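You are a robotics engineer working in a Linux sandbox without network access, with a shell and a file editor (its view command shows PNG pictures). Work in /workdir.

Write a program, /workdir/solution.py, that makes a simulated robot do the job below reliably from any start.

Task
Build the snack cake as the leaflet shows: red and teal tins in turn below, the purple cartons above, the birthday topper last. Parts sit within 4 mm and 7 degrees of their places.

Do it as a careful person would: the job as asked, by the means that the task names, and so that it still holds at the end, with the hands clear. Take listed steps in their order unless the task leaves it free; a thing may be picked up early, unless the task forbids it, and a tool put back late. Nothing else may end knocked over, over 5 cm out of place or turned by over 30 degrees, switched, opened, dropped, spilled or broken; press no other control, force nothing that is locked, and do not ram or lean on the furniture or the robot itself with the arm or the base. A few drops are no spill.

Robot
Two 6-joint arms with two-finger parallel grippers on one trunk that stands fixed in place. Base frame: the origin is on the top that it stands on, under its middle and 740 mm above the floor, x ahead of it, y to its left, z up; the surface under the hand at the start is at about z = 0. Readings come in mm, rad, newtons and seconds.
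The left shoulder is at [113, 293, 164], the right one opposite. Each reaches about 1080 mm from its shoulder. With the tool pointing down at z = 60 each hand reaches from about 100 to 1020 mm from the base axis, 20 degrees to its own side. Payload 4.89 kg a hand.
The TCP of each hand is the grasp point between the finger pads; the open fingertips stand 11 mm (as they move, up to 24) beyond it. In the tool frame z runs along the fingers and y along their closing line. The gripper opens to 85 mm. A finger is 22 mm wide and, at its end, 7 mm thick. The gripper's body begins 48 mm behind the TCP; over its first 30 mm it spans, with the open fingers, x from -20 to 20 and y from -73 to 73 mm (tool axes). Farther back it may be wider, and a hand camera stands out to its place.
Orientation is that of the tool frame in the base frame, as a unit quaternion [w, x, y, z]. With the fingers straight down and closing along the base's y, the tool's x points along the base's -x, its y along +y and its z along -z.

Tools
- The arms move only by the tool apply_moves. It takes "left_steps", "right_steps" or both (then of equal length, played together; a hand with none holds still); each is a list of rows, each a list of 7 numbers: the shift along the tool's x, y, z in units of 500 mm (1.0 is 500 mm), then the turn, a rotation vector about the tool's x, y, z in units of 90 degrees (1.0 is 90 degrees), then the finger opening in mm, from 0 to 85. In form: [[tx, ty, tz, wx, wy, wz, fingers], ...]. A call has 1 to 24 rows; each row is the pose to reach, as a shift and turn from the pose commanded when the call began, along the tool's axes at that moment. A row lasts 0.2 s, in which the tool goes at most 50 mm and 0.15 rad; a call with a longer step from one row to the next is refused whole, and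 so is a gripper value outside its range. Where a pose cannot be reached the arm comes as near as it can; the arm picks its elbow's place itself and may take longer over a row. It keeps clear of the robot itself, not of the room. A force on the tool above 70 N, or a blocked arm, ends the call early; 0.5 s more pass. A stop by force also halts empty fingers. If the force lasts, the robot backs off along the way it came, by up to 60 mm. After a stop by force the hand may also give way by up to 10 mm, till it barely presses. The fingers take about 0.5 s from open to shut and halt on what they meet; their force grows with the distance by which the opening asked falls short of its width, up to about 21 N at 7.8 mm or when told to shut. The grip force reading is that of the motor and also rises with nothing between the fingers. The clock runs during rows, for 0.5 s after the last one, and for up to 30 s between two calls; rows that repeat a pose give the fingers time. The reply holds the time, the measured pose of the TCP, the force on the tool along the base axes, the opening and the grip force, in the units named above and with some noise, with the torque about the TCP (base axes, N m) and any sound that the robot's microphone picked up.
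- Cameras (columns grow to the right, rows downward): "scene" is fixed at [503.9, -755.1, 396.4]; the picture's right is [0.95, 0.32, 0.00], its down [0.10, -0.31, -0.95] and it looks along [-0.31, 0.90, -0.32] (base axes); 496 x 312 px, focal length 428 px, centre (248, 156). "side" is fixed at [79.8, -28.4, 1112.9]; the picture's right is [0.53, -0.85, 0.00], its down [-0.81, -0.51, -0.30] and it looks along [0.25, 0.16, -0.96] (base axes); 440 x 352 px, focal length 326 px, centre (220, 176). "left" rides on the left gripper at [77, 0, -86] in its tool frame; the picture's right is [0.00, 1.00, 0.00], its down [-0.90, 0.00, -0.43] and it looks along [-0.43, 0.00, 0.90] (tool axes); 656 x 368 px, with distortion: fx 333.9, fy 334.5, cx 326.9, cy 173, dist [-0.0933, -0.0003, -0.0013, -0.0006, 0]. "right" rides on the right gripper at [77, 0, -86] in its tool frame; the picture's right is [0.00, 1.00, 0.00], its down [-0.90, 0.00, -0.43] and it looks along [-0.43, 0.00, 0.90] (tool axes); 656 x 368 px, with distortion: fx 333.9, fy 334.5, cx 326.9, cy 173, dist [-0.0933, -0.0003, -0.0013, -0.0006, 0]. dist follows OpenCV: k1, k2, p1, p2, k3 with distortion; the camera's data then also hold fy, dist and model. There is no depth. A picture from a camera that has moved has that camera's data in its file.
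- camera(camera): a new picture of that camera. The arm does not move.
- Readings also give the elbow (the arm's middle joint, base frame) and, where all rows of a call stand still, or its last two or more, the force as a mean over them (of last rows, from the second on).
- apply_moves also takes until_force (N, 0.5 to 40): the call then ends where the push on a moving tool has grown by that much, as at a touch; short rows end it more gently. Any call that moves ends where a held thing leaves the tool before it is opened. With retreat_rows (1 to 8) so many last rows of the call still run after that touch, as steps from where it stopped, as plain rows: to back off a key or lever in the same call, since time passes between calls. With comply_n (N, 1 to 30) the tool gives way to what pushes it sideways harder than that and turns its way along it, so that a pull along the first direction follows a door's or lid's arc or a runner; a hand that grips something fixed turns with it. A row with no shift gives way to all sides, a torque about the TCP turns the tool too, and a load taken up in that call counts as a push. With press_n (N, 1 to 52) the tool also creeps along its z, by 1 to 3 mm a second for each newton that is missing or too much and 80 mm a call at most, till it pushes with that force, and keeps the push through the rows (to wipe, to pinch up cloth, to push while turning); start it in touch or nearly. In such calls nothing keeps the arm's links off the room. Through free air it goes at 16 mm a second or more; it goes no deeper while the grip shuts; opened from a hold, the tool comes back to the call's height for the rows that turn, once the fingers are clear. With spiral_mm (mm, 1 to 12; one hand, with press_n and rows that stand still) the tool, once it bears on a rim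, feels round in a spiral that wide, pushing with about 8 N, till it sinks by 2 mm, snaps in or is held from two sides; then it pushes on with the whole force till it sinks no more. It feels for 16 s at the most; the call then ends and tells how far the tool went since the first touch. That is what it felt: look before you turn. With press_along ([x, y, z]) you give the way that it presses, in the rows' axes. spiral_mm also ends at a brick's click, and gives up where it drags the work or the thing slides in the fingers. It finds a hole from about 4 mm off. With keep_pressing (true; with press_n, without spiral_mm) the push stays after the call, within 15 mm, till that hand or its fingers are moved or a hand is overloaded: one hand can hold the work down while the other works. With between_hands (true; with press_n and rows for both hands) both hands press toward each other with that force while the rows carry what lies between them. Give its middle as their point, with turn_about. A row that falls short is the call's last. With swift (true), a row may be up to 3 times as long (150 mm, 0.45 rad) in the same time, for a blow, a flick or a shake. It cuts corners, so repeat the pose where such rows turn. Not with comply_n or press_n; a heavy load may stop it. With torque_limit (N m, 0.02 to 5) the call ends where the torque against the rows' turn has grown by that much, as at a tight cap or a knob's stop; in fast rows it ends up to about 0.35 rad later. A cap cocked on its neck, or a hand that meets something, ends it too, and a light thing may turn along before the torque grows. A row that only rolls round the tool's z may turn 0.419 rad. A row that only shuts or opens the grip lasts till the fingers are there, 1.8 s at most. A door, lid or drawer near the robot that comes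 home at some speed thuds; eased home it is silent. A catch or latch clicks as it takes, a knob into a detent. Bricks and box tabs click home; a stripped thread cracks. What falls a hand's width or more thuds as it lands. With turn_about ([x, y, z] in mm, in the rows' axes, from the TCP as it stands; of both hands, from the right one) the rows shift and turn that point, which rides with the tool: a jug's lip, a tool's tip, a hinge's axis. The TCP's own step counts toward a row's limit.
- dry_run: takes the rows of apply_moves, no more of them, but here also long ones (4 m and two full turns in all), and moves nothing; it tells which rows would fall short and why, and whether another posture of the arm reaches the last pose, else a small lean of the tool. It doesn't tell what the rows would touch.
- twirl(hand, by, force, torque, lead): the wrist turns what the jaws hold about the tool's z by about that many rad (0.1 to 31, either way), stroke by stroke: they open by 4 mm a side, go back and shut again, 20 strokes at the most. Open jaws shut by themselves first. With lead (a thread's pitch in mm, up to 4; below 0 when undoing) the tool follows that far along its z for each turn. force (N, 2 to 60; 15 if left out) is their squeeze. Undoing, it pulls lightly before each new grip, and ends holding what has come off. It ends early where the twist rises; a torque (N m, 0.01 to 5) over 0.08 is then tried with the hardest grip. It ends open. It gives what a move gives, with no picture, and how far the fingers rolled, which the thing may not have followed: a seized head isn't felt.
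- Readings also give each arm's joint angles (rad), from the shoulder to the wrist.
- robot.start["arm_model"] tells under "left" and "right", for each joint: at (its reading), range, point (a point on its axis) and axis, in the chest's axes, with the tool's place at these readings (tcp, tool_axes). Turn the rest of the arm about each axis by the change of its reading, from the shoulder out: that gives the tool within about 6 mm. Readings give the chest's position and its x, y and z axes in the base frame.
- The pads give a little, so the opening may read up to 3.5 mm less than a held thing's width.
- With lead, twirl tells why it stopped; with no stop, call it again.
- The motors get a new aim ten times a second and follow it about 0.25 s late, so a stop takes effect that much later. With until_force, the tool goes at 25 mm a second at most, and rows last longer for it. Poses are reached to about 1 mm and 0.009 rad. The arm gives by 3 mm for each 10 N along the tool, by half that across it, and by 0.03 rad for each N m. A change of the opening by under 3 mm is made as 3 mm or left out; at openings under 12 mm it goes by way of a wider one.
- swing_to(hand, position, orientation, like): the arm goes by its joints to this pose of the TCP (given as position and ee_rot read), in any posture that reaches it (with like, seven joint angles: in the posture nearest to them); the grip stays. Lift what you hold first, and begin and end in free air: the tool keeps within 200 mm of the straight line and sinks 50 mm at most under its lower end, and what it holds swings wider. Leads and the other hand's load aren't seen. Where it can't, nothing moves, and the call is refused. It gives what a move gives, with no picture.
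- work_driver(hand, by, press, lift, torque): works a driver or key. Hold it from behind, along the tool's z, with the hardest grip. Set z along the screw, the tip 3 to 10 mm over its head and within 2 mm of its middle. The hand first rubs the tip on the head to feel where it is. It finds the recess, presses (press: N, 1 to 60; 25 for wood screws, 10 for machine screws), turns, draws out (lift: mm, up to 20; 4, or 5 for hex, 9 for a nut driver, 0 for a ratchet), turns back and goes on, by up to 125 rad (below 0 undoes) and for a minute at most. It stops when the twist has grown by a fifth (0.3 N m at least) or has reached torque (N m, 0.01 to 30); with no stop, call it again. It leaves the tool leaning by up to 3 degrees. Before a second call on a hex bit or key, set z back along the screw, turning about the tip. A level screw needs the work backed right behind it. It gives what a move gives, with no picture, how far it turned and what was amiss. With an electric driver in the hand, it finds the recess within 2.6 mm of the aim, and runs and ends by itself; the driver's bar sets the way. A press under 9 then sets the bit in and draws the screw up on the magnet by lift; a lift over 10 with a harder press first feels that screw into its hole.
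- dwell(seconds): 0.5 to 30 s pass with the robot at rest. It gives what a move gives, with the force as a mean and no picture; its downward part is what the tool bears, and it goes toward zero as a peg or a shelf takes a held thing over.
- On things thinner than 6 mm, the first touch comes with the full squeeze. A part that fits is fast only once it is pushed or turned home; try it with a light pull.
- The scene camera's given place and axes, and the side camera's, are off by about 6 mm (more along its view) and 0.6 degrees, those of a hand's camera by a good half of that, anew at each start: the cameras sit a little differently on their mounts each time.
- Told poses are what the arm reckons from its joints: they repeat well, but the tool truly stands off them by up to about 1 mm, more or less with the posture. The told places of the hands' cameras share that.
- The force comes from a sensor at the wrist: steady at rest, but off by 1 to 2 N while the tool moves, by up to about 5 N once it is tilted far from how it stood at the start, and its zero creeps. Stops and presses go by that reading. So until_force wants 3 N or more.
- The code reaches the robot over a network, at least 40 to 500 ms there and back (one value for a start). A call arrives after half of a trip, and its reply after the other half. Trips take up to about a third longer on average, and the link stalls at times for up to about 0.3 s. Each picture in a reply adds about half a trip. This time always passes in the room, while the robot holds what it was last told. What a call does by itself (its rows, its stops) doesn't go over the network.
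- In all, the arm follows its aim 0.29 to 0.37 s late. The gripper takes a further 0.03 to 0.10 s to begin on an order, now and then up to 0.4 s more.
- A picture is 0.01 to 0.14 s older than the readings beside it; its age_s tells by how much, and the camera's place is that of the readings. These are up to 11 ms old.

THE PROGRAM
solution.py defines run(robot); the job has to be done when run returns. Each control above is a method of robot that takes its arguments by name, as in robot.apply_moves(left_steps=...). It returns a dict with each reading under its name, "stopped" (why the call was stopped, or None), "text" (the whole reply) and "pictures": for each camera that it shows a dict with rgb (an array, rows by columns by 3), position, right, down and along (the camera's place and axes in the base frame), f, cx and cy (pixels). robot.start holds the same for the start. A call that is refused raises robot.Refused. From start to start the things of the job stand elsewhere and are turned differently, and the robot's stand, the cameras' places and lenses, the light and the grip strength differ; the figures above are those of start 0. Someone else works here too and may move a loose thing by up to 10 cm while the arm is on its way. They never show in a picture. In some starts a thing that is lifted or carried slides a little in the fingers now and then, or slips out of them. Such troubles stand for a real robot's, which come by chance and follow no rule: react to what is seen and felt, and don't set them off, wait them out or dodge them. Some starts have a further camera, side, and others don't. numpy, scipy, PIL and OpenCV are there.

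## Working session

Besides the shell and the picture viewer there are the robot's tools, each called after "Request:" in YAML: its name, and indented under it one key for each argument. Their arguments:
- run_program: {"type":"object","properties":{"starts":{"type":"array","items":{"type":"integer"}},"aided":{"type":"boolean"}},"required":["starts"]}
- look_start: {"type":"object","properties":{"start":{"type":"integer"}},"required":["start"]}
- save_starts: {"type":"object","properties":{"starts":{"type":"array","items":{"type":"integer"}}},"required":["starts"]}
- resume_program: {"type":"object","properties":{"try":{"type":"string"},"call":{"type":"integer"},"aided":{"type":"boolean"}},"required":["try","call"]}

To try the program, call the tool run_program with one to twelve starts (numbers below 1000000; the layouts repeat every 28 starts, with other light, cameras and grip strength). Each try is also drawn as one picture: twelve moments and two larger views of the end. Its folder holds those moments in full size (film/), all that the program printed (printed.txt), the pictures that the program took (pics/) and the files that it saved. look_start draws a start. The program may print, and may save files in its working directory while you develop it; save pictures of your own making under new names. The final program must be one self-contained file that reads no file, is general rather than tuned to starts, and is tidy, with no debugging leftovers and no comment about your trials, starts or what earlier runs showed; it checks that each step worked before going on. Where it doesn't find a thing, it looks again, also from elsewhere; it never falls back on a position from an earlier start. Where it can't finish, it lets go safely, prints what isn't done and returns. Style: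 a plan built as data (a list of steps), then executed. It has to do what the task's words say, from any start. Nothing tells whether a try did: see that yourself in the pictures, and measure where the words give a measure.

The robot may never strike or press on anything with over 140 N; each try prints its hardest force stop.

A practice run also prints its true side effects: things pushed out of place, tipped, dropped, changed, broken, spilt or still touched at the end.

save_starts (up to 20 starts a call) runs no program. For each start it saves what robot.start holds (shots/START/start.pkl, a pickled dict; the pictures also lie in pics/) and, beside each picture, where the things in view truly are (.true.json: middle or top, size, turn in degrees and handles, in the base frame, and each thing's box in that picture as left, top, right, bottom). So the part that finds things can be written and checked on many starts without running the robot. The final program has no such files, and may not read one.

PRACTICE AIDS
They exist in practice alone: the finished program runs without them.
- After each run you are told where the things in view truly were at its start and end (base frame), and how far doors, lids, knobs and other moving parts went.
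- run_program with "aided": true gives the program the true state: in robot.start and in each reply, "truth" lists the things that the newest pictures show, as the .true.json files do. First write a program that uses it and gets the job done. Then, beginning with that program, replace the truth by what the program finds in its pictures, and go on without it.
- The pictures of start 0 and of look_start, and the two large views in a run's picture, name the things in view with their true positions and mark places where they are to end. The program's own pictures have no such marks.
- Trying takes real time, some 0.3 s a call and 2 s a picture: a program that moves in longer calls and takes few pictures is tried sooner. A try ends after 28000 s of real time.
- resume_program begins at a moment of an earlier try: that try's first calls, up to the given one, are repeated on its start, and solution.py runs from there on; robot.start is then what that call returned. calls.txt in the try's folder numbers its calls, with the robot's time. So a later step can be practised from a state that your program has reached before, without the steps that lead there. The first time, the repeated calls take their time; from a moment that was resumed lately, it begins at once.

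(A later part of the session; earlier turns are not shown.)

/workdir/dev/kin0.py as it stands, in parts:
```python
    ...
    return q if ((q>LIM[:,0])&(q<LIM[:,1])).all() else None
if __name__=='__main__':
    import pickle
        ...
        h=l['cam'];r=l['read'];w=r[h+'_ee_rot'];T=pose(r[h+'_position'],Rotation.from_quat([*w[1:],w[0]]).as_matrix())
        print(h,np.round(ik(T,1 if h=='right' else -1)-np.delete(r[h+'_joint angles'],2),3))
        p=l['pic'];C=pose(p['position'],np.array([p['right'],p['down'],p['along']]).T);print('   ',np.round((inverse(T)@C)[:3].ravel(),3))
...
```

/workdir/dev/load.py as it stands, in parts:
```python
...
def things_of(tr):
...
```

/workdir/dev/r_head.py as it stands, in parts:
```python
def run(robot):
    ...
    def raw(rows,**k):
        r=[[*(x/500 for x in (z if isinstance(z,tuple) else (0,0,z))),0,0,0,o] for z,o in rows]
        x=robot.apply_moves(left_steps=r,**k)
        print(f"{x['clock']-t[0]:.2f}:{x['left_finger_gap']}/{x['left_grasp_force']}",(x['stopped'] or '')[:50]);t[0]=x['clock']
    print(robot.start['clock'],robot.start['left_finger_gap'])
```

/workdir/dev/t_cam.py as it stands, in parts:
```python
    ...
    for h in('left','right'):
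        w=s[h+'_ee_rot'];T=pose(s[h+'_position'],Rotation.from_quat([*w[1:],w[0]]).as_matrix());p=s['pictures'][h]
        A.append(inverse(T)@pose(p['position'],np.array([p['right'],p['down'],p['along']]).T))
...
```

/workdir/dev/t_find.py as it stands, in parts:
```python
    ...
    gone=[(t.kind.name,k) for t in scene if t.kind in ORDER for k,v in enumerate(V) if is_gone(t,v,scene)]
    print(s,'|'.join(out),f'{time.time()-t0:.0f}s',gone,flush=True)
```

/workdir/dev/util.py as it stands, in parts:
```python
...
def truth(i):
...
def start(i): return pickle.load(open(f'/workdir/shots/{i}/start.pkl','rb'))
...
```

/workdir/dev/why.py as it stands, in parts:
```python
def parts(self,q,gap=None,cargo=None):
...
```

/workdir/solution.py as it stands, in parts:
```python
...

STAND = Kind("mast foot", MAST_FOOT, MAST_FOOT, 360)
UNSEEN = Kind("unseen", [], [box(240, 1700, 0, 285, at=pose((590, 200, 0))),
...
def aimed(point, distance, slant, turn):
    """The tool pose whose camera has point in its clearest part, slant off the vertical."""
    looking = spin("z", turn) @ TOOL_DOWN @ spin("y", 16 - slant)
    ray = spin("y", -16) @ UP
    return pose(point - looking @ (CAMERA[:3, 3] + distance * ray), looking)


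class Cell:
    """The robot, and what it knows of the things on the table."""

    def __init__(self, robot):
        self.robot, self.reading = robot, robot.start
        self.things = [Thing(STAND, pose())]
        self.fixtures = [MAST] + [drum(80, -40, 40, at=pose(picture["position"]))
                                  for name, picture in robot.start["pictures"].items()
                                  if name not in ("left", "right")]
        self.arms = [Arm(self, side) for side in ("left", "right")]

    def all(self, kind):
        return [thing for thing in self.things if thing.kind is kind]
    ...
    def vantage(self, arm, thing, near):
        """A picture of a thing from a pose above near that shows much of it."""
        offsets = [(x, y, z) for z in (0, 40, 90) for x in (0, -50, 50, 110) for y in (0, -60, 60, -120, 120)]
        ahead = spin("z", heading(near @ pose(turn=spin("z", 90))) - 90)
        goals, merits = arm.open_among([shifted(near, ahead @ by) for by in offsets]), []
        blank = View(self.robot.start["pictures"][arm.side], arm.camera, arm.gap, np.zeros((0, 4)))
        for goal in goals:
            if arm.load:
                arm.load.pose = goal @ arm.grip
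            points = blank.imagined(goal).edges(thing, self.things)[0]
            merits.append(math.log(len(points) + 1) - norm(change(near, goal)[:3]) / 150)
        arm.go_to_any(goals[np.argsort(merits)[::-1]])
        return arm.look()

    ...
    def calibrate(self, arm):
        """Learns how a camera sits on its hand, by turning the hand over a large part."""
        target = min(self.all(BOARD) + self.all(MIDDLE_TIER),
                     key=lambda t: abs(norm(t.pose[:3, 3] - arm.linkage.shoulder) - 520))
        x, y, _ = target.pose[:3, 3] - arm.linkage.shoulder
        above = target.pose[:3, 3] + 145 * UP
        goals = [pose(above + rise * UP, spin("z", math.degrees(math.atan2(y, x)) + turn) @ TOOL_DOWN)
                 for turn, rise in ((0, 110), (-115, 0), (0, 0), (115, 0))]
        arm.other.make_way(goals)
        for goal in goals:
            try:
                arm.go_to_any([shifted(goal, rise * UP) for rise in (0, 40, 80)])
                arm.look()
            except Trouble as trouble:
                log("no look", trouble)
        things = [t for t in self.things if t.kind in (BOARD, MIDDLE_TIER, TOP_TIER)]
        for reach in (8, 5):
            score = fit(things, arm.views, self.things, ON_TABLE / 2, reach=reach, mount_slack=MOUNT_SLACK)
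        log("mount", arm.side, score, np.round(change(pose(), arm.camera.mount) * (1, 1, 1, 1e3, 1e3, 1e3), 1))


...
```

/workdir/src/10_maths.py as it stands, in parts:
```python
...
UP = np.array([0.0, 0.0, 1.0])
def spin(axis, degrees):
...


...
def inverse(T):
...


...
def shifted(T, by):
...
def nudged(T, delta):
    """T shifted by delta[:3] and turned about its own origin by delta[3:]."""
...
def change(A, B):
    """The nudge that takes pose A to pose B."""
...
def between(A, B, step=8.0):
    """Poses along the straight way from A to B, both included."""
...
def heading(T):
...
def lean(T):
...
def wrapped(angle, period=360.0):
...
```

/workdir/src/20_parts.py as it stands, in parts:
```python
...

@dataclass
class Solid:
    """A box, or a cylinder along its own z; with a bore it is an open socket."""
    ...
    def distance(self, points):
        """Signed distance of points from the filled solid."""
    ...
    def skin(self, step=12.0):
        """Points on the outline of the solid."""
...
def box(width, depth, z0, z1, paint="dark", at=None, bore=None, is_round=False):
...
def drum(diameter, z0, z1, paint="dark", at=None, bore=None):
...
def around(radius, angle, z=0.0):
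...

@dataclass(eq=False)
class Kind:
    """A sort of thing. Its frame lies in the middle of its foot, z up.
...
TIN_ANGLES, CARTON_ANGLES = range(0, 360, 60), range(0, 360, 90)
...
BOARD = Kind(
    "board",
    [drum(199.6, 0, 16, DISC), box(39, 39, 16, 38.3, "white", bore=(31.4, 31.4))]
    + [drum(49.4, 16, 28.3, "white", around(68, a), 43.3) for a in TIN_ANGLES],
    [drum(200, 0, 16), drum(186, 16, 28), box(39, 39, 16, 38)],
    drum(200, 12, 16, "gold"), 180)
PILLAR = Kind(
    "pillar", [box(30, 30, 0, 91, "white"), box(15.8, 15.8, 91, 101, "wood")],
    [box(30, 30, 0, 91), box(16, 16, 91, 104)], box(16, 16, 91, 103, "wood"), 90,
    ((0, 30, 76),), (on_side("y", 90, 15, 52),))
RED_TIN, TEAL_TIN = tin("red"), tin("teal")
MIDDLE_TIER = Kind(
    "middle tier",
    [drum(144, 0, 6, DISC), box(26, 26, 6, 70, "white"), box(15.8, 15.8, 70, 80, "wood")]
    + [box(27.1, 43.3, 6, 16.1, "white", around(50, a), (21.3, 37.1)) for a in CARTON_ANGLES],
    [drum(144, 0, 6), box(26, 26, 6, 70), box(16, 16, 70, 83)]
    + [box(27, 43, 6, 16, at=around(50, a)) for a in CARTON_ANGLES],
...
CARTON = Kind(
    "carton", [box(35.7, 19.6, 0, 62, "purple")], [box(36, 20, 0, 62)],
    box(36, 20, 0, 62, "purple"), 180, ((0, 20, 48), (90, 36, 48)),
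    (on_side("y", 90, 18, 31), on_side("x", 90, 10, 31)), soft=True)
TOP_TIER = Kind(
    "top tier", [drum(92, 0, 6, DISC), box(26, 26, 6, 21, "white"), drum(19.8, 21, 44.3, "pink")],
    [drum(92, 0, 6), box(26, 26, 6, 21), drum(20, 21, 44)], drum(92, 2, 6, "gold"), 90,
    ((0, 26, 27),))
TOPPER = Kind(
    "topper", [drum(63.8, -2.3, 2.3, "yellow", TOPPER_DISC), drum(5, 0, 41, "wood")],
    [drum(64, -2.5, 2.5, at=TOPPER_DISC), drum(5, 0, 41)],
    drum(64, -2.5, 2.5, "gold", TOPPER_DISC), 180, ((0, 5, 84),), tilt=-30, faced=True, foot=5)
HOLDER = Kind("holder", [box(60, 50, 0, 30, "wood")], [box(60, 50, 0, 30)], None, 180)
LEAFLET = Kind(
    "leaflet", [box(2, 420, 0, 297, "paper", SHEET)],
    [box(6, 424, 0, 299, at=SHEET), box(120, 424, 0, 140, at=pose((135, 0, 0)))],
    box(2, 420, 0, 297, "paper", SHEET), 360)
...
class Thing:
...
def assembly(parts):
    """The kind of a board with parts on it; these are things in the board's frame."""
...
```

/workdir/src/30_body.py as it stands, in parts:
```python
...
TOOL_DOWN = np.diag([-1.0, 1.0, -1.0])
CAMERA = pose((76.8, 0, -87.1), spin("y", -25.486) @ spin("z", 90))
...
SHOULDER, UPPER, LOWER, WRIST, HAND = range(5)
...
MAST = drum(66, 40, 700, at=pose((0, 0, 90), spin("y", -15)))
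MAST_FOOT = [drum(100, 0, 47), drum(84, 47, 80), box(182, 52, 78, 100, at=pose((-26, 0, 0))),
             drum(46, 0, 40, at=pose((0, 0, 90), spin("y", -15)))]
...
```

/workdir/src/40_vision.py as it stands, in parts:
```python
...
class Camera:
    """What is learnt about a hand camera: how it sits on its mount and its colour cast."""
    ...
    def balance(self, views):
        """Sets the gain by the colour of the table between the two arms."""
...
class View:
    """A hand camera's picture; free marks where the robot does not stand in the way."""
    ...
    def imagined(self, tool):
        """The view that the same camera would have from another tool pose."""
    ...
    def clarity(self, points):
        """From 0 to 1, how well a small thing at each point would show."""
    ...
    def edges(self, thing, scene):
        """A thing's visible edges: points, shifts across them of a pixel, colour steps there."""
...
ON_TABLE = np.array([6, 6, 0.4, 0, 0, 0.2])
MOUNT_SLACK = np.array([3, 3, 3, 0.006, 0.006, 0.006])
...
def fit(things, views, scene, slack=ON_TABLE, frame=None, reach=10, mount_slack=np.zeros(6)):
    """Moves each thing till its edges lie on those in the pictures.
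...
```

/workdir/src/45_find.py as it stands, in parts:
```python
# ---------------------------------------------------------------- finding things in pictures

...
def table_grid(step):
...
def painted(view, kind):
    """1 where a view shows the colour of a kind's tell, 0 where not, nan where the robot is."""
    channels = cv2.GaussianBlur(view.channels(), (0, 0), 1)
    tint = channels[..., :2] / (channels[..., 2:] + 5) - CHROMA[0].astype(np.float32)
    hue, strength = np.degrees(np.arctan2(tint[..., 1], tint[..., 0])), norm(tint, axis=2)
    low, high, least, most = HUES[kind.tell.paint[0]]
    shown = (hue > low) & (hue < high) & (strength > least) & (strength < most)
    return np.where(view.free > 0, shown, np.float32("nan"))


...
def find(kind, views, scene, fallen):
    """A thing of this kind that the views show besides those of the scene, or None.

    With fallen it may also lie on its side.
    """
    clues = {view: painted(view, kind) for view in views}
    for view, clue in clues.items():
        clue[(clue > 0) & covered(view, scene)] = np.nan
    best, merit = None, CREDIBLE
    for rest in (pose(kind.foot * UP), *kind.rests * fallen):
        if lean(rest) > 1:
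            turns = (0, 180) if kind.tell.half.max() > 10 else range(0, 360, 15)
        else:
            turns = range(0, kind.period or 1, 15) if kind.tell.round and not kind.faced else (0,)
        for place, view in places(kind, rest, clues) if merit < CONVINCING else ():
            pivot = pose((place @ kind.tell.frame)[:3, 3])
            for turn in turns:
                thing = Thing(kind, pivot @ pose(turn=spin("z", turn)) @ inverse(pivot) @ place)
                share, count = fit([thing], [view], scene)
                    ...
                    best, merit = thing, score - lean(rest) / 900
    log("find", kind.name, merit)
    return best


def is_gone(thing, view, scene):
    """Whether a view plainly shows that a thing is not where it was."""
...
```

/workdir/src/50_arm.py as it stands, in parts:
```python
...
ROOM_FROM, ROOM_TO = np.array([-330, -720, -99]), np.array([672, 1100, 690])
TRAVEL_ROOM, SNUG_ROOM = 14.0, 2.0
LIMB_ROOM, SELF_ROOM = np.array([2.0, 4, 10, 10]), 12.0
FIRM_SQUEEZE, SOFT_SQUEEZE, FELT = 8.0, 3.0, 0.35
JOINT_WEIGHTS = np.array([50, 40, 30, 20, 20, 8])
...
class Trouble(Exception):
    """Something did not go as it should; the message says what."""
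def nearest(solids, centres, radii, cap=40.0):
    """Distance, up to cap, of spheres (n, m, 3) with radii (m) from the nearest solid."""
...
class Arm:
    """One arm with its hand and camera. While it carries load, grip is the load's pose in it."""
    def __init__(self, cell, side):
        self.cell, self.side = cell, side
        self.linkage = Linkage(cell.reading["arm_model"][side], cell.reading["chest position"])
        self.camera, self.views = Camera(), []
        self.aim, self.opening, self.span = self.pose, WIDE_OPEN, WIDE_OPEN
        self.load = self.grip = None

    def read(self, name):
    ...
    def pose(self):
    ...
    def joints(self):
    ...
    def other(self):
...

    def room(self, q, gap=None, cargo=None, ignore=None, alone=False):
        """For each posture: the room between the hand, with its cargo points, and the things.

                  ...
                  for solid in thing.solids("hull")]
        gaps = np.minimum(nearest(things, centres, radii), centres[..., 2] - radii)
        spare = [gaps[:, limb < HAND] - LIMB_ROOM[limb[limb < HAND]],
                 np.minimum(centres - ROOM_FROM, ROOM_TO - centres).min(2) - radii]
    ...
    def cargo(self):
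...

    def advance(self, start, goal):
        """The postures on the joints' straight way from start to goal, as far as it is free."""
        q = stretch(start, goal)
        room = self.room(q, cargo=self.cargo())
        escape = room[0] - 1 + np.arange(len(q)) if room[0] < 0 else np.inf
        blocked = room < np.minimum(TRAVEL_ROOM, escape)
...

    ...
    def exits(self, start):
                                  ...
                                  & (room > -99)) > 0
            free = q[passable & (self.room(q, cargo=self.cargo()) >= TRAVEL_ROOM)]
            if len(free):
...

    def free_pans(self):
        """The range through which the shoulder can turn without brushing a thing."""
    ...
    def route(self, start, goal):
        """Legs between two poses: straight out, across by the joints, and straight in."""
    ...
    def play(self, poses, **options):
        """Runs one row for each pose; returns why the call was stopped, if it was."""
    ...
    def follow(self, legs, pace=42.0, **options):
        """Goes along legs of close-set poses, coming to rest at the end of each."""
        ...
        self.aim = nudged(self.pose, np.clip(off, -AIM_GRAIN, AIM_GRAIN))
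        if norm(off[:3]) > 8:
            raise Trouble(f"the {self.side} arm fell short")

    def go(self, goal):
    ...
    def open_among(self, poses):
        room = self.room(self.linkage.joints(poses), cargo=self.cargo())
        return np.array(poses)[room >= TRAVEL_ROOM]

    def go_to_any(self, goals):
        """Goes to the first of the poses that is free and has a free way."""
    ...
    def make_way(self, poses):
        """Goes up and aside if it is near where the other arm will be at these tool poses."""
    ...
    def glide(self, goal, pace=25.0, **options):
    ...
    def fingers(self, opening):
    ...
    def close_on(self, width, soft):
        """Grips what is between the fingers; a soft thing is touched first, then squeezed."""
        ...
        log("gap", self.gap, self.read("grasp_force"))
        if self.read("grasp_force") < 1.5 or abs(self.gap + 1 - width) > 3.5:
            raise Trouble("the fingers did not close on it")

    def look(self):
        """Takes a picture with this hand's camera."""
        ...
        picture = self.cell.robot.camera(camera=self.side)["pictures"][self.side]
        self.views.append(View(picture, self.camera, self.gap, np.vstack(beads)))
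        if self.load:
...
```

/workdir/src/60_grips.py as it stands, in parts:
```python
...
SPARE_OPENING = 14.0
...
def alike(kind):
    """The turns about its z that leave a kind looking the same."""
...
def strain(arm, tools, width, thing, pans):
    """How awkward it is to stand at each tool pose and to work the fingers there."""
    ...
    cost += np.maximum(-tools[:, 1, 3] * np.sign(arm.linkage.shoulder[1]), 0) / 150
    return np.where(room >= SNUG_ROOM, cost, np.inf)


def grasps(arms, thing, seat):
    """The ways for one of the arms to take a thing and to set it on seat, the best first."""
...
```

```bash
cd /workdir; python - <<'E'
s=open('src/45_find.py').read()
s=s.replace('''    """1 where a view shows the colour of a kind's tell, 0 where not, nan where the robot is."""''','''    """1 where a view shows the colour of a kind's tell, 0 where not, nan where it can't tell."""''')
s=s.replace('''    return np.where(view.free > 0, shown, np.float32("nan"))''','''    glare = ~shown & (view.rgb[..., :2].min(2) > 238)
    return np.where((view.free > 0) & ~glare, shown, np.float32("nan"))''')
s=s.replace('    log("find", kind.name, merit)\n','    log("find", kind.name, merit, best and best.pose[:3, 3], best and lean(best.pose))\n')
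open('src/45_find.py','w').write(s)

s=open('src/50_arm.py').read()
s=s.replace("TRAVEL_ROOM, SNUG_ROOM = 14.0, 2.0\n","TRAVEL_ROOM, SNUG_ROOM, CLUTTER_HEIGHT = 14.0, 2.0, 102.0\n")
s=s.replace('''        self.camera, self.views = Camera(), []
''','''        self.camera, self.views, self.misses = Camera(), [], []
''')
s=s.replace("def room(self, q, gap=None, cargo=None, ignore=None, alone=False):","def room(self, q, gap=None, cargo=None, ignore=None, alone=False, floor=0.0):")
s=s.replace("gaps = np.minimum(nearest(things, centres, radii), centres[..., 2] - radii)","gaps = np.minimum(nearest(things, centres, radii),\n                          centres[..., 2] - radii - floor * (limb == HAND))")
s=s.replace('''    def advance(self, start, goal):''','''    def travel_room(self, q):
        """The room for travelling, which is done above anything that may stand on the table."""
        return self.room(q, cargo=self.cargo(), floor=CLUTTER_HEIGHT)

    def advance(self, start, goal):''')
s=s.replace('''        room = self.room(q, cargo=self.cargo())
        escape''','''        room = self.travel_room(q)
        escape''')
s=s.replace("free = q[passable & (self.room(q, cargo=self.cargo()) >= TRAVEL_ROOM)]","free = q[passable & (self.travel_room(q) >= TRAVEL_ROOM)]")
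s=s.replace('''        room = self.room(self.linkage.joints(poses), cargo=self.cargo())
        return np.array(poses)[room >= TRAVEL_ROOM]''','''        return np.array(poses)[self.travel_room(self.linkage.joints(poses)) >= TRAVEL_ROOM]''')
s=s.replace('''        if norm(off[:3]) > 8:
''','''        if norm(off[:3]) > 4 or norm(off[3:]) > 0.04:
            self.misses.append(last)
''')
s=s.replace('''        if self.read("grasp_force") < 1.5 or abs(self.gap + 1 - width) > 3.5:
            raise Trouble("the fingers did not close on it")
''','''        if not self.holds() or abs(self.gap + 1 - width) > 3.5:
            raise Trouble("the fingers did not close on it")

    def holds(self):
        return self.read("grasp_force") > 1.5 and self.gap > max(self.opening, 0) + 0.5
''')
s=s.replace('''        self.views.append(View(picture, self.camera, self.gap, np.vstack(beads)))''','''        self.views.append(View(picture, self.camera, self.gap, np.vstack(beads)))''')
s=s.replace('''    def look(self):''','''    def outlook(self):
        """A view with nothing but the fingers in it, to judge where to look from."""
        picture = self.cell.robot.start["pictures"][self.side]
        return View(picture, self.camera, self.gap, np.zeros((0, 4)))

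    def look(self):''')
open('src/50_arm.py','w').write(s)

s=open('src/60_grips.py').read()
s=s.replace('''    return np.where(room >= SNUG_ROOM, cost, np.inf)''','''    for miss in arm.misses:
        cost += 20 * (norm((tools - miss)[:, :3] * (1, 1, 1, 0.02), axis=(1, 2)) < 0.8)
    return np.where(room >= SNUG_ROOM, cost, np.inf)''')
open('src/60_grips.py','w').write(s)
E
cat > src/70_cell.py <<'E'
# ---------------------------------------------------------------- looking at the table

STAND = Kind("mast foot", MAST_FOOT, MAST_FOOT, None, 360)
UNSEEN = Kind("unseen", [], [box(240, 1700, 0, 285, at=pose((580, 200, 0)))], None, 360)


def aimed(point, distance, slant, turn):
    """The tool pose whose camera has point in its clearest part, slant off the vertical."""
    looking = spin("z", turn) @ TOOL_DOWN @ spin("y", 16 - slant)
    ray = spin("y", -16) @ UP
    return pose(point - looking @ (CAMERA[:3, 3] + distance * ray), looking)


class Cell:
    """The robot, and what it knows of the things on the table.

    lost lists the things that have to be found: their kind, and where they last were if known.
    """

    def __init__(self, robot, kinds):
        self.robot, self.reading = robot, robot.start
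        self.things, self.lost = [Thing(STAND, pose())], [Thing(kind, None) for kind in kinds]
        self.fixtures = [MAST] + [drum(100, -50, 50, at=pose(picture["position"]))
                                  for name, picture in robot.start["pictures"].items()
                                  if name not in ("left", "right")]
        self.arms = [Arm(self, side) for side in ("left", "right")]
        self.random = np.random.default_rng(0)

    def all(self, kind):
        return [thing for thing in self.things if thing.kind is kind]

    def nearest_arm(self, point):
        return min(self.arms, key=lambda arm: norm(arm.linkage.shoulder - point))

    def lose(self, thing):
        self.things.remove(thing)
        self.lost.append(thing)

    def detect(self, views, fallen):
        """Finds lost things in the views, the large ones first."""
        absent = []
        for thing in sorted(self.lost, key=lambda t: -t.kind.tell.half.max()):
            found = thing.kind not in absent and find(thing.kind, views, self.things, fallen)
            if not found:
                absent.append(thing.kind)
                continue
            thing.pose = found.pose
            self.lost.remove(thing)
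            self.things.append(thing)
            if thing.kind is TOPPER and lean(thing.pose) < 20:
                self.things = [other for other in self.things if other.kind is not HOLDER]
                self.things.append(Thing(HOLDER, shifted(thing.pose, -TOPPER.foot * UP)))

    def scout(self, spots, interest):
        """Takes the picture that shows most of the interesting spots; lowers their interest."""
        offers = []
        for arm in self.arms:
            low, high = np.clip(arm.free_pans(), *np.clip(arm.linkage.limits[0], -1.6, 1.1))
            q = self.random.uniform((low, -0.8, 1.2, -0.7, 1.05, -2.4), (high, 0.4, 2.3, 0.7, 2.1, 2.4), (500, 6))
            q[:, 3] += q[:, 1] + q[:, 2]
            outlook = arm.outlook()
            for goal in arm.open_among(arm.linkage.layout(q)[0])[:120]:
                shown = outlook.imagined(goal).clarity(spots)
                travel = abs(arm.linkage.joints(goal)[0] - arm.joints) @ JOINT_WEIGHTS
                offers.append((shown @ interest / (400 + travel), arm, goal, shown))
        for _, arm, goal, shown in sorted(offers, key=lambda offer: -offer[0])[:12]:
            try:
                legs = arm.route(arm.aim, goal)
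            except Trouble:
                continue
            arm.follow(legs)
            view = arm.look()
            interest *= 1 - 0.7 * view.clarity(spots) - 0.2 * shown
            return view
        raise Trouble("there is no place to look from")

    def survey(self):
        """The first look round. The shoulders stay put, as a thing may stand in their way."""
        unseen, spots = Thing(UNSEEN, pose()), table_grid(25)
        limits = [arm.linkage.limits.copy() for arm in self.arms]
        self.things.append(unseen)
        for arm in self.arms:
            arm.linkage.limits[0] = arm.joints[0] + (-0.03, 0.03)
        hands = np.mean([arm.aim[:3, 3] for arm in self.arms], 0) * (0.5, 1, 0)
        interest = np.exp(-(norm((spots - hands) * (1.5, 1, 0), axis=1) / 700) ** 2)
        views = []
        for count in (8, 3, 3):
            views += [self.scout(spots, interest) for _ in range(count)]
            for arm in self.arms:
                arm.camera.balance(arm.views or [arm.look()])
            self.things.remove(unseen)
            self.detect(views, False)
            self.things.append(unseen)
            if not self.lost:
                break
        if self.all(LEAFLET):
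            self.things.remove(unseen)
        for arm, saved in zip(self.arms, limits):
            arm.linkage.limits = saved

    def search(self):
        """Looks for the lost things, first where they last were and then all over the table."""
        spots, views = table_grid(25), []
        interest = np.full(len(spots), 0.01)
        for thing in self.lost:
            if thing.pose is not None:
                interest += 1 / (1 + (norm((spots - thing.pose[:3, 3])[:, :2], axis=1) / 130) ** 4)
        for count in (1, 1, 2, 3, 4, 4):
            views += [self.scout(spots, interest) for _ in range(count)]
            for view in views[-count:]:
                self.review(view)
            self.detect(views[-8:], True)
            if not self.lost:
                return
        raise Trouble("can't find the " + " or the ".join(thing.kind.name for thing in self.lost))

    def review(self, view, near=None):
        """Notes which parts have left their places, and measures those near a point anew."""
        for thing in list(self.things):
            if not thing.kind.holds or any(thing is arm.load for arm in self.arms):
                continue
            if near is not None and norm((thing.pose[:3, 3] - near)[:2]) < 150:
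                trial = copy.copy(thing)
                share, count = fit([trial], [view], [t for t in self.things if t is not thing], reach=14)
                log("  see", thing.kind.name, (share, count), change(thing.pose, trial.pose))
                if share > 0.5 and count > 30:
                    thing.pose = trial.pose
                    continue
            if is_gone(thing, view, self.things):
                log("gone", thing.kind.name, thing.pose[:3, 3])
                self.lose(thing)

    def vantage(self, arm, thing, near):
        """A picture of a thing from a pose above near that shows much of it."""
        offsets = itertools.product((0, -50, 50, 110), (0, -60, 60, -120, 120), (0, 40, 90, 130))
        ahead = spin("z", heading(near @ pose(turn=spin("z", 90))) - 90)
        goals, merits = arm.open_among([shifted(near, ahead @ by) for by in offsets]), []
        outlook = arm.outlook()
        for goal in goals:
            if arm.load:
                arm.load.pose = goal @ arm.grip
            points = outlook.imagined(goal).edges(thing, self.things)[0]
            merits.append(math.log(len(points) + 1) - norm(change(near, goal)[:3]) / 150)
        arm.go_to_any(goals[np.argsort(merits)[::-1]])
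        return arm.look()

    def calibrate(self, arm):
        """Learns how a camera sits on its hand, by turning the hand over a large part."""
        large = [t for t in self.things if t.kind.tell in (BOARD.tell, MIDDLE_TIER.tell)]
        target = min(large, key=lambda t: abs(norm(t.pose[:3, 3] - arm.linkage.shoulder) - 520))
        x, y, _ = target.pose[:3, 3] - arm.linkage.shoulder
        above = target.pose[:3, 3] + 145 * UP
        goals = [pose(above + rise * UP, spin("z", math.degrees(math.atan2(y, x)) + turn) @ TOOL_DOWN)
                 for turn, rise in ((0, 110), (-115, 0), (0, 0), (115, 0))]
        arm.other.make_way(goals)
        views = []
        for goal in goals:
            try:
                arm.go_to_any([shifted(goal, rise * UP) for rise in (0, 40, 80)])
                views.append(arm.look())
            except Trouble as trouble:
                log("no look", trouble)
        for reach in (8, 5):
            score = fit(large + self.all(TOP_TIER), views + arm.views[:4], self.things, ON_TABLE / 2,
                        reach=reach, mount_slack=MOUNT_SLACK)
        log("mount", arm.side, score, np.round(change(pose(), arm.camera.mount) * (1, 1, 1, 1e3, 1e3, 1e3), 1))
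E
sed -i 's/^@dataclass\nclass Solid/XX/' src/20_parts.py; python - <<'E'
s=open('/workdir/src/20_parts.py').read()
s=s.replace("@dataclass\nclass Solid","@dataclass(eq=False)\nclass Solid")
open('/workdir/src/20_parts.py','w').write(s)
E
cat > src/80_plan.py <<'E'
# ---------------------------------------------------------------- the plan

@dataclass(eq=False)
class Step:
    """Set a part on its base. seat: its pose in the base's frame; depth: how far it goes in.

    Steps of one stage may come in any order. Once it sits, part is the part in the board's frame.
    """
    stage: int
    kind: Kind
    base: Kind
    seat: np.ndarray
    depth: float
    part: Thing = None


def make_plan():
    return [
        Step(1, PILLAR, BOARD, pose(16 * UP), 22),
        *(Step(2, TEAL_TIN if k % 2 else RED_TIN, BOARD, around(68, angle, 16), 12)
          for k, angle in enumerate(TIN_ANGLES)),
        Step(3, MIDDLE_TIER, PILLAR, pose(91 * UP), 13),
        *(Step(4, CARTON, MIDDLE_TIER, around(50, angle, 6) @ around(0, 90), 10)
          for angle in CARTON_ANGLES),
        Step(5, TOP_TIER, MIDDLE_TIER, pose(70 * UP), 13),
        Step(6, TOPPER, TOP_TIER, pose(21 * UP), 23),
    ]
E
cat > src/90_build.py <<'E'
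# ---------------------------------------------------------------- building

IN_HAND = np.array([4, 0.3, 4, 0.004, 0.08, 0.008])
IN_SOCKET = np.array([0.8, 0.8, 0.5, 0.003, 0.003, 0.02])
ON_CAKE = np.array([3, 3, 2, 0.03, 0.03, 0.05])
CAKE_SLACK = np.array([3, 3, 1, 0, 0, 0.04])
TOUCH, MAX_SETBACKS = 4.0, 20


class Builder:
    def __init__(self, robot, plan):
        self.cell = Cell(robot, [LEAFLET, BOARD] + [step.kind for step in plan])
        self.plan, self.parts, self.cake = plan, [Thing(BOARD, pose())], self.cell.lost[1]

    def base(self, step):
        return next(part for part in self.parts if part.kind is step.base)

    def seat(self, step):
        return self.cake.pose @ self.base(step).pose @ step.seat

    def prepare(self):
        cell = self.cell
        cell.survey()
        if cell.lost:
            cell.search()
        for arm in cell.arms:
            cell.calibrate(arm)
        if self.cake.pose[1, 0] > 0:
            self.cake.pose = self.cake.pose @ pose(turn=spin("z", 180))

    # -- choosing

    def first_workable(self, things, seat):
        """The best grasp that brings one of the things to a seat, or None.

        A thing that a shoulder could get in the way of is preferred.
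        """
        shoulder = self.cell.nearest_arm(self.cake.pose[:3, 3]).linkage.shoulder

        def rank(grasp):
            x, y, _ = (grasp.thing.pose[:3, 3] - shoulder) * np.sign(shoulder)
            return grasp.cost - 6 * max(math.atan2(y, x), 0)

        offers = heapq.merge(*(grasps(self.cell.arms, thing, seat) for thing in things), key=rank)
        return next(filter(self.has_way, itertools.islice(offers, 12)), None)

    def has_way(self, grasp):
        arm, thing = grasp.arm, grasp.thing
        taking, setting = thing.pose @ grasp.tool, grasp.seat @ grasp.tool
        arm.other.make_way([taking, setting])
        trial = copy.copy(arm)
        try:
            trial.span = grasp.width + SPARE_OPENING
            trial.route(arm.aim, taking)
            trial.span = grasp.width
            trial.load, trial.grip = thing, inverse(grasp.tool)
            trial.route(taking, setting)
        except Trouble:
            return False
        return True

    def free_spots(self, thing):
        """Upright poses on open table, out of the shoulders' way, for putting a thing aside."""
        cell, spots = self.cell, table_grid(30)
        solids = [s for other in cell.things if other is not thing for s in other.solids("hull")]
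        room = nearest(solids, spots[:, None] + 20 * UP, np.zeros(1), 200)[:, 0] - thing.kind.tell.half[0]
        reach = np.array([norm(spots - arm.linkage.shoulder * (1, 1, 0), axis=1) for arm in cell.arms])
        known = [t.pose[1, 3] for t in cell.things + [thing] if t.kind.holds or t is self.cake]
        usable = ((room > 25) & (reach.min(0) > 260) & (spots[:, 0] > 120) & (spots[:, 0] < 520)
                  & (spots[:, 1] > min(*known, -300)) & (spots[:, 1] < max(*known, 300)))
        merit = np.minimum(room, 80) - 0.2 * np.maximum(reach.max(0) - 650, 0) - 0.02 * reach.max(0)
        chosen = []
        for k in np.flatnonzero(usable)[np.argsort(-merit[usable])]:
            if all(norm(spots[k] - spot) > 90 for spot in [*chosen, thing.pose[:3, 3]]):
                chosen.append(spots[k])
        return [pose(spot) for spot in chosen[:4]]

    def hindrances(self, step):
        """Parts whose moving would open a way to do a step."""
        cell = self.cell
        wanted = cell.all(step.kind)
        hubs = [t.pose[:3, 3] for t in wanted] + [arm.linkage.shoulder for arm in cell.arms]
        for thing in sorted(cell.things, key=lambda t: norm(hubs - t.pose[:3, 3], axis=1).min()):
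            if thing.kind.holds and thing not in wanted:
                cell.things.remove(thing)
                helps = any(next(grasps(cell.arms, t, self.seat(step)), None) for t in wanted)
                cell.things.append(thing)
                if helps:
                    yield thing

    def choose(self, steps):
        """A step and a grasp for it; failing that, no step and a grasp that puts a part aside."""
        shoulder = self.cell.nearest_arm(self.cake.pose[:3, 3]).linkage.shoulder
        steps = sorted(steps, key=lambda step: -norm(self.seat(step)[:3, 3] - shoulder))
        for step in steps:
            grasp = self.first_workable(self.cell.all(step.kind), self.seat(step))
            if grasp:
                return step, grasp
        for thing in itertools.chain(self.hindrances(steps[0]), self.cell.all(steps[0].kind)):
            for spot in self.free_spots(thing) if thing.kind is not TOPPER else ():
                grasp = self.first_workable([thing], spot)
                if grasp:
                    return None, grasp
        raise Trouble(f"no arm can bring the {steps[0].kind.name} to its place")

    # -- taking

    def take(self, grasp):
        arm, thing, cell = grasp.arm, grasp.thing, self.cell
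        arm.fingers(grasp.width + SPARE_OPENING)
        view = cell.vantage(arm, thing, thing.pose @ grasp.tool @ pose(-70 * UP))
        cell.review(view, thing.pose[:3, 3])
        if cell.lost:
            raise Trouble("a part has been moved")
        tool = thing.pose @ grasp.tool
        if strain(arm, [tool], grasp.width, thing, arm.free_pans())[0] == np.inf:
            raise Trouble("there is no room for the fingers")
        legs = arm.route(arm.aim, tool)
        arm.follow(legs[:-1])
        arm.follow(legs[-1:], 12, until_force=6)
        cell.review(arm.look(), thing.pose[:3, 3])
        if thing in cell.lost or norm(change(tool, thing.pose @ grasp.tool)[:3]) > 4:
            raise Trouble("the part is not between the fingers")
        arm.close_on(grasp.width, thing.kind.soft)
        arm.load, arm.grip = thing, inverse(grasp.tool)

    # -- setting down

    def check_load(self, arm, view):
        before = arm.grip
        score = fit([arm.load], [view], self.cell.things, IN_HAND, view.tool, reach=24)
        arm.grip = inverse(view.tool) @ arm.load.pose
        log("  load", score, change(pose(), arm.grip @ inverse(before)))

    def check_cake(self, step, view):
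        """Measures where the cake stands, and then the step's base on it."""
        cake, base, before = self.cake, self.base(step), self.cake.pose
        share, count = fit([cake], [view], self.cell.things, CAKE_SLACK)
        log("  cake", (share, count), change(before, cake.pose))
        if count < 40 or share < 0.4:
            cake.pose = before
        if count > 100 and share < 0.25:
            self.cell.lose(cake)
            raise Trouble("the cake has been moved")
        if base.kind is not BOARD:
            rest = Thing(assembly([part for part in self.parts if part is not base]), cake.pose)
            trial = Thing(base.kind, cake.pose @ base.pose)
            scene = [rest] + [thing for thing in self.cell.things if thing is not cake]
            share, count = fit([trial], [view], scene, IN_SOCKET, reach=5)
            log("  base", (share, count), change(cake.pose @ base.pose, trial.pose))
            if count > 40 and share > 0.5:
                base.pose = inverse(cake.pose) @ trial.pose
                cake.kind = assembly(self.parts)

    def lower(self, arm, seat, depth, feel):
        """Lowers the load from above its seat till it bears; returns whether it went in."""
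        def tool(height):
            return shifted(seat, height * UP) @ inverse(arm.grip)

        def height():
            return (arm.pose @ arm.grip)[2, 3] - seat[2, 3]

        arm.glide(tool(depth + 3), until_force=TOUCH)
        log("  aim", change(arm.pose @ arm.grip, tool(depth + 3) @ arm.grip))
        stopped = arm.play(between(arm.aim, tool(-4), 2.0)[1:], until_force=TOUCH)
        log("  touch", bool(stopped), height(), arm.read("force"), arm.read("moment"))
        if height() > 4 and feel and arm.holds():
            down = [float(x) for x in arm.aim[:3, :3].T @ -UP]
            stopped = arm.play([arm.aim] * 3, press_n=5, spiral_mm=4, press_along=down)
            log("  spiral", stopped, height(), arm.read("force"), self.cell.reading["text"][-200:])
        if not arm.holds():
            raise Trouble("the part slipped out of the fingers")
        return height() < 4

    def let_go(self, arm):
        arm.fingers(arm.gap + SPARE_OPENING)
        arm.load = None

    def insert(self, step, grasp):
        arm, cell, thing = grasp.arm, self.cell, grasp.thing
        turn = around(0, heading(inverse(self.seat(step)) @ grasp.seat))
        if step.kind.period:
            turn = min(alike(step.kind), key=lambda t: abs(wrapped(heading(t) - heading(turn))))

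        def above(height):
            return shifted(self.seat(step) @ turn, (step.depth + height) * UP) @ inverse(arm.grip)

        for attempt in range(4):
            view = cell.vantage(arm, self.cake, above(18))
            self.check_load(arm, view)
            self.check_cake(step, view)
            arm.go(above(6))
            view = arm.look()
            self.check_load(arm, view)
            self.check_cake(step, view)
            if self.lower(arm, self.seat(step) @ turn, step.depth, attempt > 0):
                break
        else:
            raise Trouble(f"the {step.kind.name} does not go into its place")
        self.let_go(arm)
        thing.pose = seat = self.seat(step) @ turn
        view = cell.vantage(arm, thing, arm.aim @ pose(-60 * UP))
        share, count = fit([thing], [view], cell.things, ON_CAKE)
        off = change(seat, thing.pose)
        log("  placed", (share, count), off)
        if count > 30 and share < 0.25:
            cell.lose(thing)
            raise Trouble(f"the {step.kind.name} did not stay in its place")
        if norm(off[:3]) > 4 or norm(off[3:]) > 0.11:
            raise Trouble(f"the {step.kind.name} does not sit right")
        step.part = Thing(step.kind, self.base(step).pose @ step.seat @ turn)
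        self.parts.append(step.part)
        cell.things.remove(thing)
        self.cake.kind = assembly(self.parts)

    def put_down(self, arm, seat):
        """Stands the load on the table."""
        view = self.cell.vantage(arm, Thing(BOARD, seat), shifted(seat, 60 * UP) @ inverse(arm.grip))
        self.check_load(arm, view)
        arm.go(shifted(seat, 10 * UP) @ inverse(arm.grip))
        if not self.lower(arm, seat, 4, False):
            raise Trouble("something is in the way on the table")
        arm.load.pose = seat
        self.let_go(arm)

    def unload(self, arm):
        """Frees a hand after a setback: a part that it still holds is stood on the table."""
        if arm.load and not arm.holds():
            arm.load.pose = arm.pose @ arm.grip
            self.cell.lose(arm.load)
            arm.load = None
        if not arm.load:
            if arm.holds():
                self.let_go(arm)
            return
        seats = [spot @ around(0, heading(arm.pose @ arm.grip) + turn) @ pose(arm.load.kind.foot * UP)
                 for spot in self.free_spots(arm.load) for turn in (0, 45, -45, 90, -90, 180)]
        tools = [seat @ inverse(arm.grip) for seat in seats]
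        costs = strain(arm, tools, arm.gap, None, arm.free_pans())
        if not len(seats) or costs.min() == np.inf:
            raise Trouble("there is no place to put the part down")
        arm.other.make_way([tools[costs.argmin()]])
        self.put_down(arm, seats[costs.argmin()])

    # -- the whole job

    def open_steps(self):
        todo = [step for step in self.plan if not step.part]
        return [step for step in todo if step.stage == todo[0].stage]

    def advance(self):
        """Does the next step, or what has to be done to make it possible."""
        cell = self.cell
        for arm in cell.arms:
            self.unload(arm)
        if cell.lost:
            cell.search()
        step, grasp = self.choose(self.open_steps())
        log("==", grasp.thing.kind.name, bool(step), grasp.arm.side, grasp.cost, 180 - lean(grasp.tool), cell.reading["clock"])
        self.take(grasp)
        if step:
            self.insert(step, grasp)
        else:
            self.put_down(grasp.arm, grasp.seat)
        return bool(step)

    def build(self):
        self.prepare()
        setbacks = 0
        while self.open_steps() and setbacks < MAX_SETBACKS:
            try:
                setbacks += not self.advance()
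            except Trouble as trouble:
                log("TROUBLE", trouble)
                setbacks += 1


def run(robot):
    Builder(robot, make_plan()).build()
E
cat > dev/t_plan.py <<'E'
from load import *
import load
exec(open('why.py').read())
class Fake:
    class Refused(Exception): pass
    def __init__(s,i):
        s.start=start(i);s.r=dict(s.start);s.n=0;s.rows=0
    def apply_moves(s,**kw):
        for a in s.cell.arms:
            rows=kw.get(a.side+'_steps')
            if rows is None: continue
            r=np.array(rows[-1]);T=a.pose@nudged(pose(),np.r_[r[:3]*500,r[3:6]*np.pi/2]);q=a.linkage.joints(T)[0];s.n+=1;s.rows+=len(rows)
            P=[pose()]+[nudged(pose(),np.r_[np.array(x[:3])*500,np.array(x[3:6])*np.pi/2]) for x in rows]
            for A,B in zip(P,P[1:]): d=change(A,B);assert norm(d[:3])<=50 and norm(d[3:])<=.15,d
            s.r={**s.r,a.side+'_position':T[:3,3],a.side+'_ee_rot':np.roll(Rotation.from_matrix(T[:3,:3]).as_quat(),1),a.side+'_joint angles':np.insert(q,2,0),a.side+'_finger_gap':r[6],'stopped':None}
        return s.r
OUT=[]
def log(*a):
    if a[0]=='==': OUT.append(f"{a[1][:3]}{'' if a[2] else '>'}{a[3][0].upper()}{a[5]:.0f}/{a[4]:.0f}")
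    elif a[0] in('TROUBLE','no look'): OUT.append(f'[{a[1]}]')
load.log=log;load.fit=lambda *a,**k:(1.0,100);load.MAX_SETBACKS=4
def look(self):
    v=self.outlook().imagined(self.aim);v.tool=self.aim
    if self.load: self.load.pose=self.aim@self.grip
    return v
Arm.look=look;Cell.review=lambda *a:None;Arm.close_on=lambda s,w,soft:s.fingers(w);Arm.holds=lambda s:bool(s.load)
def lower(self,arm,seat,depth,feel): arm.glide(seat@inverse(arm.grip));return True
Builder.lower=lower
def layout(i):
    T=things_of(truth(i));one=lambda k:next(t for t in T if t.kind is k);b=one(BOARD)
    if i==9: T.append(Thing(CARTON,pose((148,241,0),spin('z',89))))
    if not any(t.kind is HOLDER for t in T): T.append(Thing(HOLDER,shifted(one(TOPPER).pose,-5*UP)))
    if not any(t.kind is LEAFLET for t in T):
        pts=np.vstack([x.skin() for t in T for x in t.solids('hull')])
        for dx,dy in itertools.product((505,535),(0,-30,30,-60,60,-100,100,-150,150,-300)):
            L=Thing(LEAFLET,pose((dx,b.pose[1,3]+dy,0)))
            if min(x.distance(pts).min() for x in L.solids('hull'))>15: break
        T.append(L)
    return T
def builder(i):
    r=Fake(i);B=Builder(r,make_plan());c=r.cell=B.cell;T=layout(i);c.things+=T;c.lost=[];B.cake=next(t for t in T if t.kind is BOARD);c.survey=lambda:None;return B
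if __name__=='__main__':
  for i in map(int,sys.argv[1:]):
    B=builder(i);t0=time.time();OUT.clear();B.build()
    print(i,'OK' if not B.open_steps() else 'FAIL',*OUT,f'{time.time()-t0:.0f}s',B.cell.robot.rows,flush=True)
E
cd dev; export OMP_NUM_THREADS=1; (timeout 560 python t_plan.py $(seq 0 2 27) > a.txt 2>&1 & timeout 560 python t_plan.py $(seq 1 2 27) > b.txt 2>&1; wait); cat a.txt b.txt | sort -n | cut -c1-420
```

```text
                                            ~~~~~~~^^
    B=builder(i);t0=time.time();OUT.clear();B.build()
    arm.other.make_way(goals)
    cell.calibrate(arm)
    raise Trouble(f"the {self.side} arm has no free place to go")
    self.go_to_any([goals[k] for k in np.argsort(-merit[1:])])
    self.prepare()
    ~~~~~~~~~~~~^^
    ~~~~~~~~~~~~~~^^^^^
    ~~~~~~~~~~~~~~^^^^^^^^^^^^^^^^^^^^^^^^^^^^^^^^^^^^^^^^^^^^
    ~~~~~~~~~~~~~~~~~~^^^^^^^
  File "/workdir/dev/t_plan.py", line 44, in <module>
  File "/workdir/src/50_arm.py", line 237, in go_to_any
  File "/workdir/src/50_arm.py", line 254, in make_way
  File "/workdir/src/70_cell.py", line 155, in calibrate
  File "/workdir/src/90_build.py", line 268, in build
  File "/workdir/src/90_build.py", line 27, in prepare
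0 OK pilL0/3 redL0/2 teaL0/3 teaL0/3 redL0/3 redL45/17 teaL15/9 midR0/3 carL0/3 carL0/4 carR15/8 carR45/21 topL0/6 topL30/5 37s 1362
Traceback (most recent call last):
load.Trouble: the left arm has no free place to go
1 OK pilL0/2 redL0/3 teaL0/3 teaL0/3 redL0/3 redL30/12 teaL0/4 midR0/3 carL0/3 carL0/4 carR0/4 carR30/17 topR0/6 topL30/7 37s 1321
2 FAIL pilL0/3 redL0/2 teaL0/3 teaL0/3 redL0/3 [the left arm has no free place to go] [the left arm has no free place to go] [the left arm has no free place to go] [the left arm has no free place to go] 158s 490
3 OK pilL0/3 teaL0/2 redL0/3 redL0/3 teaL0/3 teaL15/7 redL30/13 midL0/3 carL0/3 carL0/3 carL0/4 carR15/9 topR0/6 topL30/5 52s 1276
4 OK pilL0/3 redL0/2 teaL0/2 teaL0/3 redL0/3 redL0/3 teaL0/4 midL0/3 carR0/3 carL0/3 carR15/8 carR45/22 topR0/7 topL30/6 36s 1243
5 FAIL pilL15/7 teaL0/3 redR0/3 redL0/3 teaL0/3 teaL0/3 redL15/10 midR0/3 carR0/3 carR0/3 carR30/14 top>R0/5 top>L0/5 top>L0/5 top>L0/5 34s 1442
6 FAIL pilL0/4 redL0/3 teaL0/3 teaL0/3 redL0/3 redL30/12 teaL0/4 [the left arm can't reach] teaL0/4 [the left arm can't reach] teaL0/4 [the left arm can't reach] teaL0/4 [the left arm can't reach] 20s 917
7 OK pilL0/3 redL0/2 teaL0/3 teaL0/3 redL0/3 redL15/8 teaL0/4 midR0/3 carR0/4 carR0/4 carR30/13 carR30/14 topR0/6 topL30/6 40s 1205
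8 OK pilL0/2 redL0/3 teaL0/3 teaL0/3 redL0/3 redL30/12 teaL15/9 midR0/3 carL0/4 carR0/3 carR0/3 carR0/4 topR0/6 topL30/5 38s 1255
9 FAIL pilL15/7 redL15/7 teaL0/4 teaL0/3 redL0/4 teaL30/11 [no arm can bring the red tin to its place] [no arm can bring the red tin to its place] [no arm can bring the red tin to its place] [no arm can bring the red tin to its place] 11s 594
10 OK pilL15/7 teaL0/3 redL0/3 redL0/3 teaL0/3 teaL0/4 redL15/10 midL0/3 carR0/5 carR0/4 carL15/11 carR45/24 topR15/12 topL30/6 35s 1298
11 FAIL [no arm can bring the pillar to its place] [no arm can bring the pillar to its place] [no arm can bring the pillar to its place] [no arm can bring the pillar to its place] 12s 185
12 OK pilL0/3 redL0/2 teaL0/2 teaL0/3 redL15/7 redL15/8 teaL0/4 midR0/3 carL0/3 carR0/3 carR0/3 carR0/3 topR30/15 topL30/6 33s 1184
13 OK [the right arm has no free place to go] pilL0/3 redL0/3 teaL0/4 teaL0/3 redL0/3 redL0/3 teaL15/9 midL0/3 carL0/3 carL0/4 carL45/20 car>L75/25 carL0/4 topL0/6 topL15/7 37s 1303
14 OK pilL0/3 redL0/3 teaR0/3 teaL30/12 redL0/3 redL15/8 teaL15/9 midL0/3 carL0/3 carR0/4 carR0/4 carR0/4 topR0/6 topL30/5 43s 1269
15 OK pilL0/2 teaL0/2 redR0/3 redL0/3 teaL15/7 teaL15/7 redL0/4 midR0/3 carR0/3 carL0/3 carL0/3 carR0/4 topR15/11 topL30/5 39s 1336
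16 OK pilL0/3 redL0/2 teaL0/3 teaL0/3 redL0/3 redL0/4 teaL15/9 midR0/3 carL0/3 carR0/3 carR0/3 carR45/17 topR0/6 topL30/5 36s 1224
17 FAIL tea>L45/17 red>L0/3 tea>L0/3 tea>L15/7 32s 434
18 FAIL pilL15/7 teaL0/3 redL0/3 redL0/3 teaL0/4 [the left arm can't reach] teaL0/3 [the left arm can't reach] teaL0/3 [the left arm can't reach] teaL0/3 [the left arm can't reach] 14s 733
19 OK pilL0/2 redL0/2 teaL0/2 teaL0/3 redL0/3 redL0/4 teaL15/9 midR0/3 carR0/3 carR0/4 carR0/5 carR15/8 topR0/5 topL30/5 35s 1214
20 OK pilL0/2 redL0/2 teaL0/2 teaL0/3 redL0/3 redL0/4 teaL0/4 midR0/3 carR0/3 carR0/3 carR0/3 carR0/4 topR0/6 topL30/5 33s 1151
21 OK pilL15/7 teaL0/2 redL0/3 redL0/3 teaL0/3 teaL0/3 redL0/4 midR0/3 carR0/3 carL0/3 carR0/4 carR15/9 topR15/11 topL30/5 34s 1290
22 OK pilL45/16 teaL0/2 redL0/3 redL0/3 teaL0/3 teaL30/11 redL30/13 midL0/3 carL0/4 carR0/4 carR0/4 carR0/6 topR0/6 topL30/5 32s 1280
23 OK pilL30/11 redL0/2 teaL0/3 teaL0/3 redL0/2 redL0/4 teaL15/9 midR0/3 carR0/3 carR0/4 carR0/6 carR15/8 topR0/6 topL30/5 34s 1177
24 OK pilL0/3 redL0/2 teaR0/2 teaL0/3 redL0/3 redL30/12 teaL0/4 midR0/3 carR0/3 carR0/4 carR0/4 carR45/21 topR0/6 topL15/7 34s 1303
25 FAIL pilL0/3 teaL0/2 redL0/3 redL0/3 teaL0/3 teaL0/3 redL0/4 midR0/3 carR0/3 carL0/3 carR15/9 [no arm can bring the carton to its place] [no arm can bring the carton to its place] [no arm can bring the carton to its place] [no arm can bring the carton to its place] 35s 1001
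```

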